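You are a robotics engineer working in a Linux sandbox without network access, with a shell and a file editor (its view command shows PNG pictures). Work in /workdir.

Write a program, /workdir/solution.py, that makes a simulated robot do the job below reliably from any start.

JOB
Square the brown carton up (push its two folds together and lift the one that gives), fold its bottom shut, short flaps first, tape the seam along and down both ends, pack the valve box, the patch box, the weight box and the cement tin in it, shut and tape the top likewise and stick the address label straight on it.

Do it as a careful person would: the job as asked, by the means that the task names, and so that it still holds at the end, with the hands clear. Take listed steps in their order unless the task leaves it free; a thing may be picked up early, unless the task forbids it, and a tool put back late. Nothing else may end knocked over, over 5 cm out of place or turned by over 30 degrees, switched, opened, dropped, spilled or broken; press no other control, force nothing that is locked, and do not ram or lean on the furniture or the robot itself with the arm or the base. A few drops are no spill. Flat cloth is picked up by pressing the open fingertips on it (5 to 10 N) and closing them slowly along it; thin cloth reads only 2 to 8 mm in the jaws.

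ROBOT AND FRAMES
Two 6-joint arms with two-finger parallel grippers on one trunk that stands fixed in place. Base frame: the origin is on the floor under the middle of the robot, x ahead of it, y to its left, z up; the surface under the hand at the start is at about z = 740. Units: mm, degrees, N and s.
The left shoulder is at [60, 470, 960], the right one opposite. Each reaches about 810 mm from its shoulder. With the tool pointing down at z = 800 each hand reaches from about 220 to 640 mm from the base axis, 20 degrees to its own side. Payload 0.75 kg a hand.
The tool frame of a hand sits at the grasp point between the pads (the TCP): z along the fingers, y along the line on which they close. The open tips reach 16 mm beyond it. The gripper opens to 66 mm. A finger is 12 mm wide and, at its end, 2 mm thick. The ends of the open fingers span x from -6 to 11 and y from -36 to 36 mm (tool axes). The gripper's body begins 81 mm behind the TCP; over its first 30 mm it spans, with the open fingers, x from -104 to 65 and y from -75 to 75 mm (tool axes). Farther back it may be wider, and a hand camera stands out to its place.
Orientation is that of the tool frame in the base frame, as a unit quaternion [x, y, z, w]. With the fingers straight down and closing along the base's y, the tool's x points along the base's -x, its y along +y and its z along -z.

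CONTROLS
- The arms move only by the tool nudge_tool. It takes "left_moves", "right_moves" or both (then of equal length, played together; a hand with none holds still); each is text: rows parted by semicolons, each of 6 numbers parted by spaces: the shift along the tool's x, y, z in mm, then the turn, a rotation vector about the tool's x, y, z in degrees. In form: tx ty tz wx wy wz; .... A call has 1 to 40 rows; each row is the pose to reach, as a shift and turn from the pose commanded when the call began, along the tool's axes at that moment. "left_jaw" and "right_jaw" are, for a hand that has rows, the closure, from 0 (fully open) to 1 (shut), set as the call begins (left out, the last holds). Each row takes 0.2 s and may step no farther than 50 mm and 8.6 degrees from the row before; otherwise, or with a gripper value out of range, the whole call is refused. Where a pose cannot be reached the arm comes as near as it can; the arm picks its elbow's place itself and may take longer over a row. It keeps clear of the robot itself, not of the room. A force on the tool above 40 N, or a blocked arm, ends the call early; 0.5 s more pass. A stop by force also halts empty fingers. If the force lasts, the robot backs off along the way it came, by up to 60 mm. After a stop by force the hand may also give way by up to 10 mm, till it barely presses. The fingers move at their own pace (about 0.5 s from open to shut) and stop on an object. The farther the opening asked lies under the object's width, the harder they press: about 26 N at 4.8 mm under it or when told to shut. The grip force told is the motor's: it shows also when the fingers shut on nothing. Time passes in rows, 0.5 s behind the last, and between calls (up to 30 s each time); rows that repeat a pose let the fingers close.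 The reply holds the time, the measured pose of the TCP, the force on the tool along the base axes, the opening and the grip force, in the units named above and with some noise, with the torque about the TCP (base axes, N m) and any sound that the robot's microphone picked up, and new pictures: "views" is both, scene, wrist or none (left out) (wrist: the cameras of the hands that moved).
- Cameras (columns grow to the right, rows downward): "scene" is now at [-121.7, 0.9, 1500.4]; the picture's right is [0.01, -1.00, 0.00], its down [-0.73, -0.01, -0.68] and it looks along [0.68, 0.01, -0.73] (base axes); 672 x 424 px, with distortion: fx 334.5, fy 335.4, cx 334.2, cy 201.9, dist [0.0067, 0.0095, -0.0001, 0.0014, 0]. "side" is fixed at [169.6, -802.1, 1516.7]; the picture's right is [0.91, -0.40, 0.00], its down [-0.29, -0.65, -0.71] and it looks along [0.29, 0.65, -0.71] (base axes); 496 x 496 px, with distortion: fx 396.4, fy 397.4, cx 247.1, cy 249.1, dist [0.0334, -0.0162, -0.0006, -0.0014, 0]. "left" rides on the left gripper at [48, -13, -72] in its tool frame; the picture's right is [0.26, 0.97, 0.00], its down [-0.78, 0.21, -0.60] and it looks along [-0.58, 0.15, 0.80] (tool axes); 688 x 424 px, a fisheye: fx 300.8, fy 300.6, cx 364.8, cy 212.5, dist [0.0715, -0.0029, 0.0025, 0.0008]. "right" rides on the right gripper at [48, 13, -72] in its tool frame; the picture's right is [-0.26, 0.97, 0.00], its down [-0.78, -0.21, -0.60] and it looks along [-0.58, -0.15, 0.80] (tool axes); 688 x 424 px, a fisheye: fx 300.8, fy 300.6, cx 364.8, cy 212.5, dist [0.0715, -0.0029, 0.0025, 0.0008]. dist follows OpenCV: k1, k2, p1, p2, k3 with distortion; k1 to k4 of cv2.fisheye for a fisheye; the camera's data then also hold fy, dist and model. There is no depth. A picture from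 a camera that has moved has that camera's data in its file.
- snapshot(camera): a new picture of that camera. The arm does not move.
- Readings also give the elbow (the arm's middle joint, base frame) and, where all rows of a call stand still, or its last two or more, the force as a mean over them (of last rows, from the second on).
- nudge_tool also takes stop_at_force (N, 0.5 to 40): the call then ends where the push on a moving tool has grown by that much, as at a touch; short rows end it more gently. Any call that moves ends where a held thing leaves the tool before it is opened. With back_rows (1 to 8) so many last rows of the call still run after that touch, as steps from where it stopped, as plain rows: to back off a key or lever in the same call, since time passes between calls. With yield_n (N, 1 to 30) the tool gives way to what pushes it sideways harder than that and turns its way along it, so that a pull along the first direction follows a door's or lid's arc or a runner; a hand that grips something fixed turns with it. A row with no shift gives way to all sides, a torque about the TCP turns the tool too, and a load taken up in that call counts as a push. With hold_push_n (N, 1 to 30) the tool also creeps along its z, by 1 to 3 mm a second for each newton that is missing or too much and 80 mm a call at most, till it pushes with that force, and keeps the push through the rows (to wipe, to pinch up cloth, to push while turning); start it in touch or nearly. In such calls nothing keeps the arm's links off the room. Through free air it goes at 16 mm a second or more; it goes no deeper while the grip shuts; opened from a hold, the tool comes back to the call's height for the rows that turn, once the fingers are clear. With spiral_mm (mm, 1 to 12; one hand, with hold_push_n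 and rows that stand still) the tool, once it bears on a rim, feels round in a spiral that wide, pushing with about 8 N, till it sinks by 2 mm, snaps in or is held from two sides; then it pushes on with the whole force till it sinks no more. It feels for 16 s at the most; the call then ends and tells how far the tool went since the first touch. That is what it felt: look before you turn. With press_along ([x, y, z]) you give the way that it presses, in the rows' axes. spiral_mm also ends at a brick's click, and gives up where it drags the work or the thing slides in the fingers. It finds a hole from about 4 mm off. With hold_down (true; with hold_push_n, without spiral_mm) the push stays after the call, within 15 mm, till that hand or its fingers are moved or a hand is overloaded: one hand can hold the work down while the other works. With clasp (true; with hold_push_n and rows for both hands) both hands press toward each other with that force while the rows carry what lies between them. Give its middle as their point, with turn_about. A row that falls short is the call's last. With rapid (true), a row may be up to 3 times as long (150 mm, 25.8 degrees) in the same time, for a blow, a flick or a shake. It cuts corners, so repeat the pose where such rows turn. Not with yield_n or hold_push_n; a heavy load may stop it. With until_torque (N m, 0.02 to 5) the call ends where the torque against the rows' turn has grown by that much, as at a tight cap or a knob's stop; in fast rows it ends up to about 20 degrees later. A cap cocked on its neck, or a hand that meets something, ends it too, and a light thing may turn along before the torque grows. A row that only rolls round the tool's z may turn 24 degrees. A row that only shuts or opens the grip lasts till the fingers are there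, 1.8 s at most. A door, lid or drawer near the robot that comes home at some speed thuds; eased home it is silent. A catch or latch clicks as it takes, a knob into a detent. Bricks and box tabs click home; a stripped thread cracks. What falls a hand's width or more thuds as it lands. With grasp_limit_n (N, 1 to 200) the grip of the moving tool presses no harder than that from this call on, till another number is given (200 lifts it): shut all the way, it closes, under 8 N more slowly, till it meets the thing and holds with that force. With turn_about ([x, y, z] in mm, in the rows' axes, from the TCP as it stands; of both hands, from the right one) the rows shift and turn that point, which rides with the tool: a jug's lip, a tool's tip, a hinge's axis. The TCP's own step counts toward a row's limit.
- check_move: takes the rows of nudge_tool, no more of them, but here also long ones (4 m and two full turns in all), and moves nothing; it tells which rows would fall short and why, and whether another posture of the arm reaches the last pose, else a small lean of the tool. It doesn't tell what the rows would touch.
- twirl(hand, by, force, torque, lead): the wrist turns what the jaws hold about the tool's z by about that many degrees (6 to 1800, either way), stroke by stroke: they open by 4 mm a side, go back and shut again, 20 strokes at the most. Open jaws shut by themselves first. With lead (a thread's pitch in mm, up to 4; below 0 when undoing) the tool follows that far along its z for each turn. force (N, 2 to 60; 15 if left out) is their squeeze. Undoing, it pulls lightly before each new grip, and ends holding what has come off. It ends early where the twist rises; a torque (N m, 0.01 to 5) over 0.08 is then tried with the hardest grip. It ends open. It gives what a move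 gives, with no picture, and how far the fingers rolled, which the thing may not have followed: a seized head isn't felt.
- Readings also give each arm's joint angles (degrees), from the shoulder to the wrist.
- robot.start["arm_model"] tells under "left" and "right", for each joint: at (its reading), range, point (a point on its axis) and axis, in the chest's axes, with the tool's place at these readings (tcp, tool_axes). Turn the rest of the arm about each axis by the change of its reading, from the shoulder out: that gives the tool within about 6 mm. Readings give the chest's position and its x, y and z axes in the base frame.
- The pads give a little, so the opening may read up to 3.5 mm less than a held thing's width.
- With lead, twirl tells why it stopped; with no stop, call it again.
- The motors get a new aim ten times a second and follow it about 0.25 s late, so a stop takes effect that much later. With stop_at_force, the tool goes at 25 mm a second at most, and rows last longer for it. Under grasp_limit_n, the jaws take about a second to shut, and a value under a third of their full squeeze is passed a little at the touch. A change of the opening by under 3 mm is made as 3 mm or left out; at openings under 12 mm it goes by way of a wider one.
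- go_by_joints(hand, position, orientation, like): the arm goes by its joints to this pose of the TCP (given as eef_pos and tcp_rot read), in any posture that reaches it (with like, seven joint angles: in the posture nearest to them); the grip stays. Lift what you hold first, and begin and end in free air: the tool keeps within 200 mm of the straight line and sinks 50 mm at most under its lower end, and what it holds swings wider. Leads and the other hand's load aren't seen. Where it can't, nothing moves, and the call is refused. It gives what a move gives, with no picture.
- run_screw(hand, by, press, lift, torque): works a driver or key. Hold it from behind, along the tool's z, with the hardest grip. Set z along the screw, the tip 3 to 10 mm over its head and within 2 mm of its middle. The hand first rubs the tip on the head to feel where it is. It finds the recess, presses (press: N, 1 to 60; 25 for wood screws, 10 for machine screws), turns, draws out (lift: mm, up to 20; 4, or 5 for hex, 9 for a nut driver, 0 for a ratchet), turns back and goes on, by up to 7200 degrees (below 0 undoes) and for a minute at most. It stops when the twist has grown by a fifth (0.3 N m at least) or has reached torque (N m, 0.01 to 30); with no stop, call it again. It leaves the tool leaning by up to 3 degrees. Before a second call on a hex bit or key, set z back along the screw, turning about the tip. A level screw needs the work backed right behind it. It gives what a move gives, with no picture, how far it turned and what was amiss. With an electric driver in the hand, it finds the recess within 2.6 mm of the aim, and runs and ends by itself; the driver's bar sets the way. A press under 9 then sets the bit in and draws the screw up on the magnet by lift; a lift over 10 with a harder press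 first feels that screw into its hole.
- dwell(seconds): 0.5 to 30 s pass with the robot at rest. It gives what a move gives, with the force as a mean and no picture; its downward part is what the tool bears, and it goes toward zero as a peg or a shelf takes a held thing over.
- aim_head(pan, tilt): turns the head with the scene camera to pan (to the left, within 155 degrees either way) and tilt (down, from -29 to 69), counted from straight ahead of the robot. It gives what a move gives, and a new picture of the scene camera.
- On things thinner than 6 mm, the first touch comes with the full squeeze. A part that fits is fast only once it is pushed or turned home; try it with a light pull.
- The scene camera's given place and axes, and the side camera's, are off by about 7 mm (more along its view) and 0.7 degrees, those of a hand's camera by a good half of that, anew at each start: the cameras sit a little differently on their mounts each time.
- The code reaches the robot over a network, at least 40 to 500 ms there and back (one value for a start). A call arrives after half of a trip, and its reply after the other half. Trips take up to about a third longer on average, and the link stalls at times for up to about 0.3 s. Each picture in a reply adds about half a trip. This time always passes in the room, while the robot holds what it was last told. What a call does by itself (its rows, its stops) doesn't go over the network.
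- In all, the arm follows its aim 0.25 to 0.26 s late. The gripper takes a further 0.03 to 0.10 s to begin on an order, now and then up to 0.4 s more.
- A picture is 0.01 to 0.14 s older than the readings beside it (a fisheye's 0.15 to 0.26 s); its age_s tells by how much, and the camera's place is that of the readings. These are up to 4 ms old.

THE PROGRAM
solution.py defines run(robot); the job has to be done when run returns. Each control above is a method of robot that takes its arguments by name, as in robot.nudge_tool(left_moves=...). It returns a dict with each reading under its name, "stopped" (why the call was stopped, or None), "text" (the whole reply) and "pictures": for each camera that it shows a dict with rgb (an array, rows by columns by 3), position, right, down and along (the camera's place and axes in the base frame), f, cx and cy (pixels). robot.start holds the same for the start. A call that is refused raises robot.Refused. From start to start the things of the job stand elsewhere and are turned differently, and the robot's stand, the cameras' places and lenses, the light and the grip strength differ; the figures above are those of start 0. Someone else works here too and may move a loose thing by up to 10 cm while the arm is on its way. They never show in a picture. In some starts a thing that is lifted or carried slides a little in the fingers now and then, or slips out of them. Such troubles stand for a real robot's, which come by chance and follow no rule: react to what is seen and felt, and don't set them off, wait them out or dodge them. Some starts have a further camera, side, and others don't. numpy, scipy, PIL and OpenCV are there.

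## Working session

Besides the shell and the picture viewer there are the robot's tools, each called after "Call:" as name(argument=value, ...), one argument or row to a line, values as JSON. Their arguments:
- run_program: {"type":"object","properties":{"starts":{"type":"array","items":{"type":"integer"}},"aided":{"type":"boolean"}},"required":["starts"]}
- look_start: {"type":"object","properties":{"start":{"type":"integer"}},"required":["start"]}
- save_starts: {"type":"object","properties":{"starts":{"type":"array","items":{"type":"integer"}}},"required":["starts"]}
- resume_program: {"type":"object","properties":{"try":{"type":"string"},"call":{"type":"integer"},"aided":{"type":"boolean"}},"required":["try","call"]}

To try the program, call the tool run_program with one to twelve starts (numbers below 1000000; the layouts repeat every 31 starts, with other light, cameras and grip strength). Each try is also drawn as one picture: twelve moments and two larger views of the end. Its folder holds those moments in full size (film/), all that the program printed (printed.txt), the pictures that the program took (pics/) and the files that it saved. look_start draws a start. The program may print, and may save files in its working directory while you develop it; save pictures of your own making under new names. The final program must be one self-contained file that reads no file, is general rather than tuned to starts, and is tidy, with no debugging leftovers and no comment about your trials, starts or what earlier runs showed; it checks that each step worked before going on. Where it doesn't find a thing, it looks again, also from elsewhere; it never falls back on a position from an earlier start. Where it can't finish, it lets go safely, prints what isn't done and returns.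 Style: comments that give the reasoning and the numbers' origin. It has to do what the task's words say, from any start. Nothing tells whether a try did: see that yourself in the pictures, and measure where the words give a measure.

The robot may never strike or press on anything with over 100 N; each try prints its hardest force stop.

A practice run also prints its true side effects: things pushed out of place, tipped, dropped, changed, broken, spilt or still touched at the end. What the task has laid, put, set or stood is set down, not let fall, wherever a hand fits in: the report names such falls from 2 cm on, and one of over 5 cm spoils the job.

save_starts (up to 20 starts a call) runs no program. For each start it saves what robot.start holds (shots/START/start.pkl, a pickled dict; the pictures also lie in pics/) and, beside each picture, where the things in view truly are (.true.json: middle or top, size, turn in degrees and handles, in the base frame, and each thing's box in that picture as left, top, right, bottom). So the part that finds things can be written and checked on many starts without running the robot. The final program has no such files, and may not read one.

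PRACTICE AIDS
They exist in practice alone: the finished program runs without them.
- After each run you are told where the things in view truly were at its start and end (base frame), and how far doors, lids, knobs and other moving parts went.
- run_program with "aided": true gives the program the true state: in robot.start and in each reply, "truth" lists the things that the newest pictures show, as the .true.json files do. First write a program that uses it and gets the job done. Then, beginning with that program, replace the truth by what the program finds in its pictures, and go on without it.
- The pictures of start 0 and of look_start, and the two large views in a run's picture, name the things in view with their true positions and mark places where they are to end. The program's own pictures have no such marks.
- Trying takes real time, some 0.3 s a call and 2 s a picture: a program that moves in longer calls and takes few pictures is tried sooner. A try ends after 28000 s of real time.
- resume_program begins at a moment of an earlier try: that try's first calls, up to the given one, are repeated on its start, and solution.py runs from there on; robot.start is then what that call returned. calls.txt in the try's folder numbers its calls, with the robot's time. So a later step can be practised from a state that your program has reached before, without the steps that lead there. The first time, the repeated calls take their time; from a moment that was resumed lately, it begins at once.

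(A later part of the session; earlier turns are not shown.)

Call:
run_program(
  starts=[133,134,135,136,137,138],
)

```text
start 133: the program ran to its end; ended at 1373 s after 651 calls; force stops 0; side effects: none; picture: runs/157_start133/film.png
truly, at the start (base frame, mm): valve box middle [310.0, -60.0, 761.0], turned 78.0 degrees; brown carton inside top [485.0, -234.0, 828.0], turned -84.0 degrees; patch box middle [429.0, 111.0, 756.0], turned -107.0 degrees; weight box middle [335.0, 157.0, 757.0], turned 112.0 degrees; cement tin middle [447.0, -13.0, 766.0], turned -66.0 degrees; address label middle [557.0, 59.0, 815.0], turned -108.0 degrees; brown carton left bottom flap middle [436.0, -204.0, 749.0], turned to 0.0 degrees (shut 90.0, open 0.0); brown carton front bottom flap middle [436.0, -239.0, 742.0], turned to 0.0 degrees (shut 90.0, open 0.0); label feeder middle [581.0, 51.0, 777.0], turned -108.0 degrees; brown carton left wall middle [525.0, -194.0, 749.0], turned to 2.0 degrees (shut 90.0, open 0.0); spare tape roll middle [470.0, 250.0, 764.0], turned -90.0 degrees; brown carton back bottom flap middle [453.0, -408.0, 752.0], turned to 0.0 degrees (shut 90.0, open 0.0); brown carton back wall middle [547.0, -398.0, 752.0], turned to 178.0 degrees (shut 90.0, open 0.0); brown carton right bottom flap middle [461.0, -442.0, 745.0], turned to -0.0 degrees (shut 90.0, open 0.0); brown carton left top flap middle [615.0, -185.0, 749.0], turned to 0.0 degrees (shut 90.0, open 0.0); brown carton front top flap middle [622.0, -219.0, 742.0], turned to 0.0 degrees (shut 90.0, open 0.0)
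truly, at the end (base frame, mm): brown carton middle [482.0, -122.0, 792.0], turned -51.0 degrees; valve box middle [485.0, -192.0, 768.0], turned 123.0 degrees; brown carton inside top [415.0, -177.0, 748.0], turned -51.0 degrees; patch box middle [356.0, -164.0, 763.0], turned -57.0 degrees; weight box middle [423.0, -118.0, 764.0], turned 131.0 degrees; cement tin middle [425.0, -238.0, 773.0], turned -48.0 degrees; address label middle [453.0, -150.0, 845.0], turned -141.0 degrees; brown carton right top flap middle [464.0, -237.0, 839.0], turned to 90.0 degrees (shut 90.0, open 0.0); brown carton back top flap middle [380.0, -203.0, 843.0], turned to 90.1 degrees (shut 90.0, open 0.0); brown carton front top flap middle [448.0, -149.0, 843.0], turned to 90.3 degrees (shut 90.0, open 0.0); brown carton right wall middle [491.0, -271.0, 792.0], turned to 90.5 degrees (shut 90.0, open 0.0); brown carton left top flap middle [364.0, -116.0, 839.0], turned to 90.0 degrees (shut 90.0, open 0.0)
truly, parts that move: brown carton left bottom flap turns from 90 (shut) to 0 (open) degrees: 0 at the start, 0 to 115.8 on the way, 89.7 at the end; brown carton front bottom flap turns from 90 (shut) to 0 (open) degrees: 0 at the start, 0 to 90.3 on the way, 90 at the end; brown carton left wall turns from 90 (shut) to 0 (open) degrees: 2 at the start, 2 to 134.1 on the way, 90.5 at the end; brown carton back bottom flap turns from 90 (shut) to 0 (open) degrees: 0 at the start, -0.9 to 90.3 on the way, 90 at the end; brown carton back wall turns from 90 (shut) to 0 (open) degrees: 178 at the start, 45.9 to 178 on the way, 89.5 at the end; brown carton right bottom flap turns from 90 (shut) to 0 (open) degrees: -0 at the start, -0.1 to 121.9 on the way, 89.7 at the end; brown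 carton left top flap turns from 90 (shut) to 0 (open) degrees: 0 at the start, 0 to 116.6 on the way, 90 at the end; brown carton front top flap turns from 90 (shut) to 0 (open) degrees: 0 at the start, -2.3 to 90.3 on the way, 90.3 at the end
Done: the carton is packed, taped and labelled.

start 134: the program ran to its end; ended at 1350 s after 613 calls; force stops 0; side effects: none; picture: runs/157_start134/film.png
truly, at the start (base frame, mm): brown carton middle [490.0, -65.0, 742.0], turned -90.0 degrees; valve box middle [385.0, 150.0, 761.0], turned -4.0 degrees; brown carton inside top [445.0, -65.0, 828.0], turned -90.0 degrees; patch box middle [337.0, 284.0, 756.0], turned 94.0 degrees; weight box middle [511.0, 264.0, 757.0], turned -48.0 degrees; cement tin middle [504.0, 172.0, 766.0], turned -24.0 degrees; address label middle [605.0, 180.0, 815.0], turned -90.0 degrees; spare tape roll middle [520.0, 400.0, 764.0], turned -90.0 degrees; brown carton left bottom flap middle [400.0, -30.0, 749.0], turned to 0.0 degrees (shut 90.0, open 0.0); label feeder middle [631.0, 180.0, 777.0], turned -90.0 degrees; brown carton front bottom flap middle [396.0, -65.0, 742.0], turned to 0.0 degrees (shut 90.0, open 0.0); brown carton back bottom flap middle [396.0, -235.0, 752.0], turned to 0.0 degrees (shut 90.0, open 0.0); brown carton left wall middle [490.0, -30.0, 749.0], turned to 2.0 degrees (shut 90.0, open 0.0); brown carton right bottom flap middle [400.0, -270.0, 745.0], turned to -0.0 degrees (shut 90.0, open 0.0); brown carton back wall middle [490.0, -235.0, 752.0], turned to 178.0 degrees (shut 90.0, open 0.0); brown carton right wall middle [490.0, -270.0, 745.0], turned to 2.0 degrees (shut 90.0, open 0.0)
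truly, at the end (base frame, mm): brown carton middle [474.0, -122.0, 792.0], turned -52.0 degrees; valve box middle [471.0, -201.0, 768.0], turned -54.0 degrees; brown carton inside top [406.0, -175.0, 748.0], turned -52.0 degrees; patch box middle [356.0, -184.0, 762.0], turned -48.0 degrees; weight box middle [414.0, -132.0, 764.0], turned -52.0 degrees; cement tin middle [412.0, -253.0, 773.0], turned -62.0 degrees; address label middle [445.0, -157.0, 845.0], turned -142.0 degrees; brown carton right top flap middle [455.0, -239.0, 839.0], turned to 90.0 degrees (shut 90.0, open 0.0); brown carton back top flap middle [374.0, -205.0, 843.0], turned to 90.2 degrees (shut 90.0, open 0.0); brown carton front top flap middle [440.0, -148.0, 843.0], turned to 90.3 degrees (shut 90.0, open 0.0); brown carton right wall middle [483.0, -272.0, 792.0], turned to 88.8 degrees (shut 90.0, open 0.0)
truly, parts that move: brown carton left bottom flap turns from 90 (shut) to 0 (open) degrees: 0 at the start, 0 to 109.9 on the way, 89.7 at the end; brown carton front bottom flap turns from 90 (shut) to 0 (open) degrees: 0 at the start, -0.4 to 90.3 on the way, 90 at the end; brown carton back bottom flap turns from 90 (shut) to 0 (open) degrees: 0 at the start, -0.8 to 90.3 on the way, 90 at the end; brown carton left wall turns from 90 (shut) to 0 (open) degrees: 2 at the start, 2 to 133 on the way, 88.8 at the end; brown carton right bottom flap turns from 90 (shut) to 0 (open) degrees: -0 at the start, -0.1 to 119.8 on the way, 89.7 at the end; brown carton back wall turns from 90 (shut) to 0 (open) degrees: 178 at the start, 47 to 178 on the way, 91.2 at the end; brown carton right wall turns from 90 (shut) to 0 (open) degrees: 2 at the start, 2 to 133 on the way, 88.8 at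 the end; brown carton right top flap turns from 90 (shut) to 0 (open) degrees: -0 at the start, -0.2 to 116.7 on the way, 90 at the end
Done: the carton is packed, taped and labelled.

start 135: the program ran to its end; ended at 1325 s after 630 calls; force stops 0; side effects: none; picture: runs/157_start135/film.png
truly, at the start (base frame, mm): brown carton middle [440.0, -215.0, 742.0], turned -90.0 degrees; valve box middle [335.0, 0.0, 761.0], turned -4.0 degrees; brown carton inside top [395.0, -215.0, 828.0], turned -90.0 degrees; patch box middle [365.0, 148.0, 756.0], turned 102.0 degrees; weight box middle [491.0, 142.0, 757.0], turned 89.0 degrees; cement tin middle [418.0, -26.0, 766.0], turned 93.0 degrees; address label middle [555.0, 30.0, 815.0], turned -90.0 degrees; brown carton left bottom flap middle [350.0, -180.0, 749.0], turned to 0.0 degrees (shut 90.0, open 0.0); brown carton front bottom flap middle [346.0, -215.0, 742.0], turned to 0.0 degrees (shut 90.0, open 0.0); brown carton left wall middle [440.0, -180.0, 749.0], turned to 2.0 degrees (shut 90.0, open 0.0); brown carton back bottom flap middle [346.0, -385.0, 752.0], turned to 0.0 degrees (shut 90.0, open 0.0); brown carton back wall middle [440.0, -385.0, 752.0], turned to 178.0 degrees (shut 90.0, open 0.0); brown carton left top flap middle [530.0, -180.0, 749.0], turned to 0.0 degrees (shut 90.0, open 0.0); brown carton front top flap middle [534.0, -215.0, 742.0], turned to 0.0 degrees (shut 90.0, open 0.0); brown carton right bottom flap middle [350.0, -420.0, 745.0], turned to -0.0 degrees (shut 90.0, open 0.0); brown carton right wall middle [440.0, -420.0, 745.0], turned to 2.0 degrees (shut 90.0, open 0.0)
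truly, at the end (base frame, mm): brown carton middle [474.0, -136.0, 792.0], turned -53.0 degrees; valve box middle [459.0, -214.0, 768.0], turned -54.0 degrees; brown carton inside top [404.0, -188.0, 748.0], turned -53.0 degrees; patch box middle [343.0, -175.0, 763.0], turned 119.0 degrees; weight box middle [418.0, -138.0, 764.0], turned -52.0 degrees; cement tin middle [403.0, -265.0, 773.0], turned 107.0 degrees; address label middle [446.0, -163.0, 845.0], turned -143.0 degrees; brown carton right top flap middle [452.0, -253.0, 839.0], turned to 90.0 degrees (shut 90.0, open 0.0); brown carton back top flap middle [371.0, -217.0, 843.0], turned to 90.1 degrees (shut 90.0, open 0.0); brown carton front top flap middle [439.0, -162.0, 843.0], turned to 90.3 degrees (shut 90.0, open 0.0); brown carton right wall middle [478.0, -287.0, 792.0], turned to 88.9 degrees (shut 90.0, open 0.0); brown carton left top flap middle [358.0, -126.0, 839.0], turned to 90.0 degrees (shut 90.0, open 0.0)
truly, parts that move: brown carton left bottom flap turns from 90 (shut) to 0 (open) degrees: 0 at the start, 0 to 114.6 on the way, 89.7 at the end; brown carton front bottom flap turns from 90 (shut) to 0 (open) degrees: 0 at the start, 0 to 90.3 on the way, 90 at the end; brown carton left wall turns from 90 (shut) to 0 (open) degrees: 2 at the start, 2 to 134.8 on the way, 88.9 at the end; brown carton back bottom flap turns from 90 (shut) to 0 (open) degrees: 0 at the start, -1.7 to 90.3 on the way, 90 at the end; brown carton back wall turns from 90 (shut) to 0 (open) degrees: 178 at the start, 45.2 to 178 on the way, 91.1 at the end; brown carton left top flap turns from 90 (shut) to 0 (open) degrees: 0 at the start, 0 to 116.9 on the way, 90 at the end; brown carton front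 top flap turns from 90 (shut) to 0 (open) degrees: 0 at the start, -1.7 to 90.3 on the way, 90.3 at the end; brown carton right bottom flap turns from 90 (shut) to 0 (open) degrees: -0 at the start, -0 to 122.1 on the way, 89.7 at the end
Trying again, as a finger has landed on the weight box.
Trying again, as the right hand has lost what it held.
Done: the carton is packed, taped and labelled.

start 136: the program ran to its end; ended at 1499 s after 670 calls; force stops 0; side effects: none; picture: runs/157_start136/film.png
truly, at the start (base frame, mm): brown carton middle [440.0, -115.0, 742.0], turned -90.0 degrees; valve box middle [302.0, 89.0, 761.0], turned -119.0 degrees; brown carton inside top [395.0, -115.0, 828.0], turned -90.0 degrees; patch box middle [333.0, 238.0, 756.0], turned -150.0 degrees; weight box middle [464.0, 136.0, 757.0], turned 27.0 degrees; cement tin middle [464.0, 49.0, 766.0], turned -126.0 degrees; address label middle [555.0, 130.0, 815.0], turned -90.0 degrees; brown carton back bottom flap middle [346.0, -285.0, 752.0], turned to 0.0 degrees (shut 90.0, open 0.0); brown carton front bottom flap middle [346.0, -115.0, 742.0], turned to 0.0 degrees (shut 90.0, open 0.0); brown carton back wall middle [440.0, -285.0, 752.0], turned to 178.0 degrees (shut 90.0, open 0.0); brown carton left bottom flap middle [350.0, -80.0, 749.0], turned to 0.0 degrees (shut 90.0, open 0.0); brown carton left wall middle [440.0, -80.0, 749.0], turned to 2.0 degrees (shut 90.0, open 0.0); brown carton right bottom flap middle [350.0, -320.0, 745.0], turned to -0.0 degrees (shut 90.0, open 0.0); brown carton right wall middle [440.0, -320.0, 745.0], turned to 2.0 degrees (shut 90.0, open 0.0); brown carton back top flap middle [534.0, -285.0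, 752.0], turned to 0.0 degrees (shut 90.0, open 0.0); brown carton front top flap middle [534.0, -115.0, 742.0], turned to 0.0 degrees (shut 90.0, open 0.0)
truly, at the end (base frame, mm): brown carton middle [463.0, -131.0, 792.0], turned -52.0 degrees; valve box middle [462.0, -208.0, 768.0], turned -55.0 degrees; brown carton inside top [395.0, -184.0, 748.0], turned -52.0 degrees; weight box middle [407.0, -135.0, 764.0], turned 130.0 degrees; cement tin middle [397.0, -250.0, 773.0], turned -68.0 degrees; address label middle [437.0, -163.0, 845.0], turned -142.0 degrees; brown carton right top flap middle [444.0, -249.0, 839.0], turned to 90.0 degrees (shut 90.0, open 0.0); brown carton back top flap middle [364.0, -215.0, 843.0], turned to 90.1 degrees (shut 90.0, open 0.0); brown carton front top flap middle [429.0, -157.0, 843.0], turned to 90.3 degrees (shut 90.0, open 0.0); brown carton right wall middle [471.0, -282.0, 792.0], turned to 88.0 degrees (shut 90.0, open 0.0)
truly, parts that move: brown carton back bottom flap turns from 90 (shut) to 0 (open) degrees: 0 at the start, -0.4 to 90.3 on the way, 90 at the end; brown carton front bottom flap turns from 90 (shut) to 0 (open) degrees: 0 at the start, 0 to 90.3 on the way, 90 at the end; brown carton back wall turns from 90 (shut) to 0 (open) degrees: 178 at the start, 45 to 178 on the way, 92 at the end; brown carton left bottom flap turns from 90 (shut) to 0 (open) degrees: 0 at the start, 0 to 114.3 on the way, 89.7 at the end; brown carton left wall turns from 90 (shut) to 0 (open) degrees: 2 at the start, 2 to 135 on the way, 88 at the end; brown carton right bottom flap turns from 90 (shut) to 0 (open) degrees: -0 at the start, -0 to 120.6 on the way, 89.7 at the end; brown carton right wall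 turns from 90 (shut) to 0 (open) degrees: 2 at the start, 2 to 135 on the way, 88 at the end; brown carton back top flap turns from 90 (shut) to 0 (open) degrees: 0 at the start, 0 to 90.3 on the way, 90.1 at the end
Trying again, as a finger has landed on the weight box.
Done: the carton is packed, taped and labelled.

start 137: the program ran to its end; ended at 1334 s after 654 calls; force stops 0; side effects: none; picture: runs/157_start137/film.png
truly, at the start (base frame, mm): brown carton middle [464.0, -141.0, 742.0], turned -74.0 degrees; valve box middle [385.0, 56.0, 761.0], turned 6.0 degrees; brown carton inside top [421.0, -152.0, 828.0], turned -74.0 degrees; patch box middle [348.0, 145.0, 756.0], turned -147.0 degrees; weight box middle [456.0, 178.0, 757.0], turned -136.0 degrees; cement tin middle [481.0, 59.0, 766.0], turned -95.0 degrees; address label middle [607.0, 96.0, 815.0], turned -101.0 degrees; brown carton left bottom flap middle [368.0, -131.0, 749.0], turned to 0.0 degrees (shut 90.0, open 0.0); brown carton front bottom flap middle [374.0, -166.0, 742.0], turned to 0.0 degrees (shut 90.0, open 0.0); brown carton left wall middle [455.0, -107.0, 749.0], turned to 2.0 degrees (shut 90.0, open 0.0); brown carton back bottom flap middle [419.0, -329.0, 752.0], turned to 0.0 degrees (shut 90.0, open 0.0); brown carton left top flap middle [542.0, -83.0, 749.0], turned to 0.0 degrees (shut 90.0, open 0.0); brown carton back wall middle [510.0, -304.0, 752.0], turned to 178.0 degrees (shut 90.0, open 0.0); brown carton front top flap middle [555.0, -115.0, 742.0], turned to 0.0 degrees (shut 90.0, open 0.0); brown carton right bottom flap middle [432.0, -362.0, 745.0], turned to -0.0 degrees (shut 90.0, open 0.0); brown carton right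 wall middle [519.0, -338.0, 745.0], turned to 2.0 degrees (shut 90.0, open 0.0)
truly, at the end (base frame, mm): brown carton middle [491.0, -113.0, 792.0], turned -50.0 degrees; valve box middle [506.0, -183.0, 768.0], turned -62.0 degrees; brown carton inside top [425.0, -169.0, 748.0], turned -50.0 degrees; patch box middle [375.0, -169.0, 763.0], turned 133.0 degrees; weight box middle [435.0, -117.0, 764.0], turned 133.0 degrees; cement tin middle [439.0, -233.0, 773.0], turned -78.0 degrees; address label middle [466.0, -145.0, 845.0], turned -139.0 degrees; brown carton right top flap middle [476.0, -228.0, 839.0], turned to 90.0 degrees (shut 90.0, open 0.0); brown carton back top flap middle [390.0, -196.0, 843.0], turned to 90.1 degrees (shut 90.0, open 0.0); brown carton front top flap middle [459.0, -141.0, 843.0], turned to 90.3 degrees (shut 90.0, open 0.0); brown carton right wall middle [503.0, -261.0, 792.0], turned to 90.9 degrees (shut 90.0, open 0.0)
truly, parts that move: brown carton left bottom flap turns from 90 (shut) to 0 (open) degrees: 0 at the start, 0 to 114.7 on the way, 89.7 at the end; brown carton front bottom flap turns from 90 (shut) to 0 (open) degrees: 0 at the start, 0 to 90.3 on the way, 90 at the end; brown carton left wall turns from 90 (shut) to 0 (open) degrees: 2 at the start, 2 to 135 on the way, 90.9 at the end; brown carton back bottom flap turns from 90 (shut) to 0 (open) degrees: 0 at the start, -1 to 90.3 on the way, 90 at the end; brown carton left top flap turns from 90 (shut) to 0 (open) degrees: 0 at the start, -0.2 to 114.8 on the way, 90 at the end; brown carton back wall turns from 90 (shut) to 0 (open) degrees: 178 at the start, 45 to 178 on the way, 89.1 at the end; brown carton front top flap turns from 90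 (shut) to 0 (open) degrees: 0 at the start, -1.2 to 90.3 on the way, 90.3 at the end; brown carton right bottom flap turns from 90 (shut) to 0 (open) degrees: -0 at the start, -0.2 to 120.2 on the way, 89.7 at the end
Done: the carton is packed, taped and labelled.

start 138: the program ran to its end; ended at 1515 s after 689 calls; force stops 0; side effects: none; picture: runs/157_start138/film.png
truly, at the start (base frame, mm): valve box middle [325.0, -37.0, 761.0], turned 101.0 degrees; brown carton inside top [432.0, -209.0, 828.0], turned -119.0 degrees; patch box middle [315.0, 192.0, 756.0], turned -40.0 degrees; weight box middle [439.0, 145.0, 757.0], turned 173.0 degrees; cement tin middle [499.0, 67.0, 766.0], turned -121.0 degrees; address label middle [602.0, 46.0, 815.0], turned -83.0 degrees; brown carton back bottom flap middle [307.0, -334.0, 752.0], turned to 0.0 degrees (shut 90.0, open 0.0); brown carton front bottom flap middle [388.0, -185.0, 742.0], turned to 0.0 degrees (shut 90.0, open 0.0); brown carton left bottom flap middle [408.0, -156.0, 749.0], turned to 0.0 degrees (shut 90.0, open 0.0); brown carton right bottom flap middle [294.0, -367.0, 745.0], turned to -0.0 degrees (shut 90.0, open 0.0); brown carton back wall middle [390.0, -379.0, 752.0], turned to 178.0 degrees (shut 90.0, open 0.0); brown carton left wall middle [487.0, -199.0, 749.0], turned to 2.0 degrees (shut 90.0, open 0.0); brown carton right wall middle [373.0, -410.0, 745.0], turned to 2.0 degrees (shut 90.0, open 0.0); brown carton back top flap middle [472.0, -424.0, 752.0], turned to 0.0 degrees (shut 90.0, open 0.0); brown carton front top flap middle [553.0, -275.0, 742.0], turned to 0.0 degrees (shut 90.0, open 0.0); brown carton left top flap middle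 [567.0, -242.0, 749.0], turned to 0.0 degrees (shut 90.0, open 0.0)
truly, at the end (base frame, mm): brown carton middle [480.0, -118.0, 792.0], turned -52.0 degrees; valve box middle [480.0, -188.0, 768.0], turned 125.0 degrees; brown carton inside top [411.0, -172.0, 748.0], turned -52.0 degrees; patch box middle [361.0, -161.0, 763.0], turned -51.0 degrees; weight box middle [421.0, -117.0, 764.0], turned -53.0 degrees; cement tin middle [415.0, -232.0, 773.0], turned -123.0 degrees; address label middle [444.0, -148.0, 845.0], turned -142.0 degrees; brown carton right top flap middle [460.0, -234.0, 839.0], turned to 90.0 degrees (shut 90.0, open 0.0); brown carton back top flap middle [378.0, -200.0, 843.0], turned to 90.1 degrees (shut 90.0, open 0.0); brown carton front top flap middle [446.0, -145.0, 843.0], turned to 90.3 degrees (shut 90.0, open 0.0); brown carton right wall middle [487.0, -268.0, 792.0], turned to 89.5 degrees (shut 90.0, open 0.0)
truly, parts that move: brown carton back bottom flap turns from 90 (shut) to 0 (open) degrees: 0 at the start, 0 to 90.3 on the way, 90 at the end; brown carton front bottom flap turns from 90 (shut) to 0 (open) degrees: 0 at the start, 0 to 90.3 on the way, 90 at the end; brown carton left bottom flap turns from 90 (shut) to 0 (open) degrees: 0 at the start, 0 to 114.9 on the way, 89.7 at the end; brown carton right bottom flap turns from 90 (shut) to 0 (open) degrees: -0 at the start, -0 to 120.1 on the way, 89.7 at the end; brown carton back wall turns from 90 (shut) to 0 (open) degrees: 178 at the start, 46.4 to 178 on the way, 90.5 at the end; brown carton left wall turns from 90 (shut) to 0 (open) degrees: 2 at the start, 2 to 133.6 on the way, 89.5 at the end; brown carton right wall turns from 90 (shut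) to 0 (open) degrees: 2 at the start, 2 to 133.6 on the way, 89.5 at the end; brown carton back top flap turns from 90 (shut) to 0 (open) degrees: 0 at the start, 0 to 90.3 on the way, 90.1 at the end
Done: the carton is packed, taped and labelled.
```

```bash
cd /workdir; cmp solution.py final_157.py && echo same; cat sheet.py; python3 sheet.py 157 133 134 135 136 137 138
```

```text
same
# sheet.py RUN starts... : per start: bottom tape (head, far end), contents, top tape far end, end picture
import sys,glob,json,cv2,numpy as np,os
run=sys.argv[1]; rows=[]
def proj(j,p):
    d=np.array(p)-j['position']; return j['cx']+j['f']*(d@j['right'])/(d@j['along']), j['cy']+j['f']*(d@j['down'])/(d@j['along'])
def head(f,p,half=62):
    j=json.load(open(f[:-3]+'json')); u,v=[int(x) for x in proj(j,p)]
    return cv2.resize(cv2.imread(f)[v-half:v+half,u-half:u+half],(250,250),interpolation=cv2.INTER_CUBIC)
def hand(f):
    return cv2.resize(cv2.imread(f)[0:380,170:550],(250,250),interpolation=cv2.INTER_AREA)
for s in sys.argv[2:]:
    P=sorted(glob.glob(f'runs/{run}_start{s}/pics/*.png'),key=lambda f:int(os.path.basename(f).split('_')[0]))
    cam=[os.path.basename(f)[:-4].split('_')[1] for f in P]; num=[int(os.path.basename(f).split('_')[0]) for f in P]
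    chk=[k for k in range(2,len(P)) if cam[k-2:k+1]==['scene','scene','right'] and num[k-1]==num[k-2]+1 and num[k]>100]
    lefts=[k for k in range(len(P)) if cam[k]=='left' and chk and chk[0]<k<chk[-1]]
    b=[k for k in chk if k<lefts[0]][-1]; t=chk[-1]
    ims=[head(P[b-1],(385,-182,850)),hand(P[b]),hand(P[lefts[-1]]),hand(P[t]),head(P[-1],(400,-182,800),55)]
    for im,k in zip(ims,(b-1,b,lefts[-1],t,-1)): cv2.putText(im,f'{s}:{num[k]}',(2,12),0,0.45,(0,255,255),1)
    rows.append(np.hstack(ims))
cv2.imwrite('v/a.png',np.vstack(rows))
```

View /workdir/v/a.png

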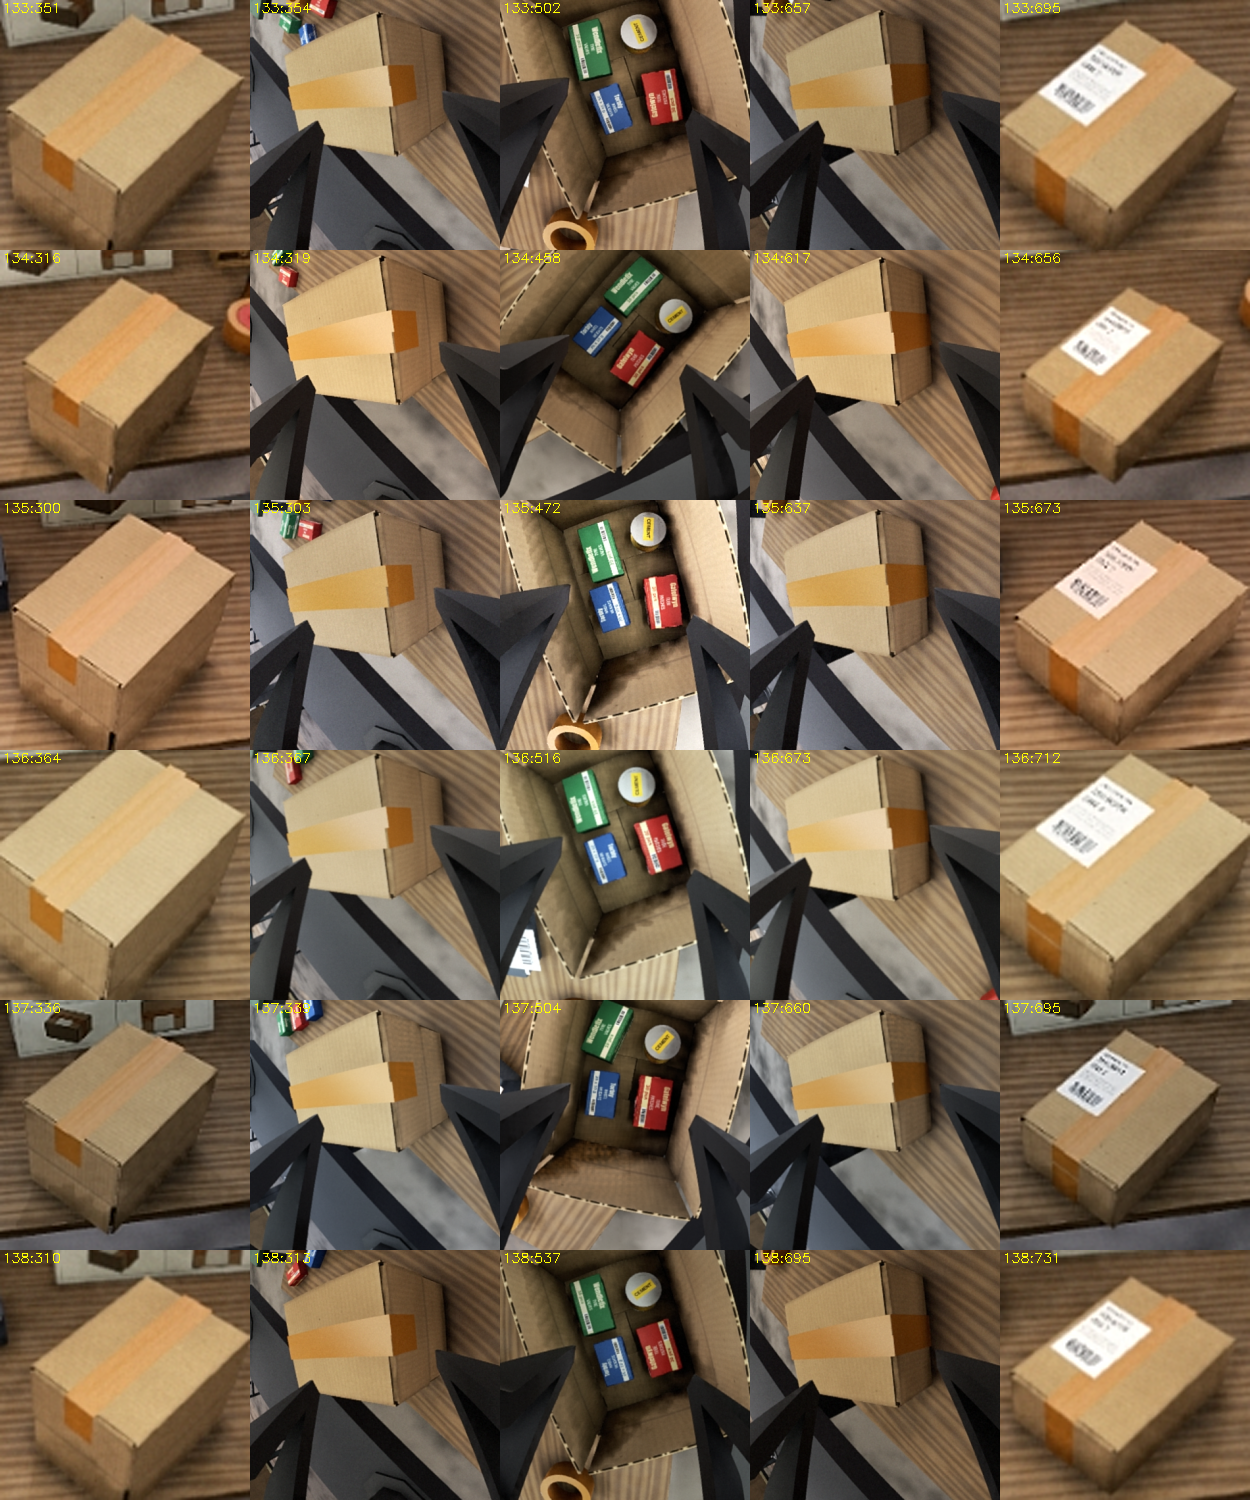

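```bash
cd /workdir; cat lint.py; python3 lint.py; grep -n -i "trial\|earlier\|debug\|truth\|open(\|pickle\|import " solution.py | head -30; grep -n "print(" solution.py; grep -n -i "#.*\(start \|starts\|run \|runs\)" solution.py | head; cat runs/157_start135/printed.txt; grep -c . runs/157_start135/calls.txt
```

```text
# undefined globals, unknown self.attributes and unused top-level names of solution.py
import ast,builtins,re,symtable
src=open('solution.py').read(); t=ast.parse(src); top=symtable.symtable(src,'s','exec')
known={s.get_name() for s in top.get_symbols() if s.is_assigned() or s.is_imported() or s.is_namespace()}|set(dir(builtins))|{'JOB','experiment'}
def walk(s):
    for y in s.get_symbols():
        if y.is_global() and y.is_referenced() and y.get_name() not in known: print('undefined',y.get_name(),'in',s.get_name())
    for c in s.get_children(): walk(c)
walk(top)
attrs={n.attr for n in ast.walk(t) if isinstance(n,ast.Attribute) and isinstance(n.ctx,ast.Store)}|{n.name for n in ast.walk(t) if isinstance(n,ast.FunctionDef)}
for n in ast.walk(t):
    if isinstance(n,ast.Attribute) and ((isinstance(n.value,ast.Name) and n.value.id in('self','bot','arm','good')) or (isinstance(n.value,ast.Attribute) and n.value.attr in('bot','room'))) and n.attr not in attrs: print('no attr',n.attr,n.lineno)
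for name in sorted({s.get_name() for s in top.get_symbols() if s.is_assigned() or s.is_imported() or s.is_namespace()}|attrs):
    if len(re.findall(r'\b%s\b'%name,src))<2 and name not in('run',) and not name.startswith('__'): print('unused',name)
7:import contextlib
8:import functools
9:import heapq
10:import itertools
11:import math
12:import re
14:import cv2
15:import numpy as np
16:from scipy import ndimage
17:from scipy.optimize import least_squares
18:from scipy.spatial.transform import Rotation
1999:    def pry_open(self):
2062:            self.flat, self.opened = self.pry_open(), True
1691:                print(f"Trying again, as {trouble}.")
2505:                print("Taping again, as the tape has a gap.")
2731:            print(f"Stopped, as {trouble}. Not done: {'; '.join(words for words, _ in steps[k:])}.")
2733:    print("Done: the carton is packed, taped and labelled.")
Trying again, as a finger has landed on the weight box.
Trying again, as the right hand has lost what it held.
Done: the carton is packed, taped and labelled.
630
```

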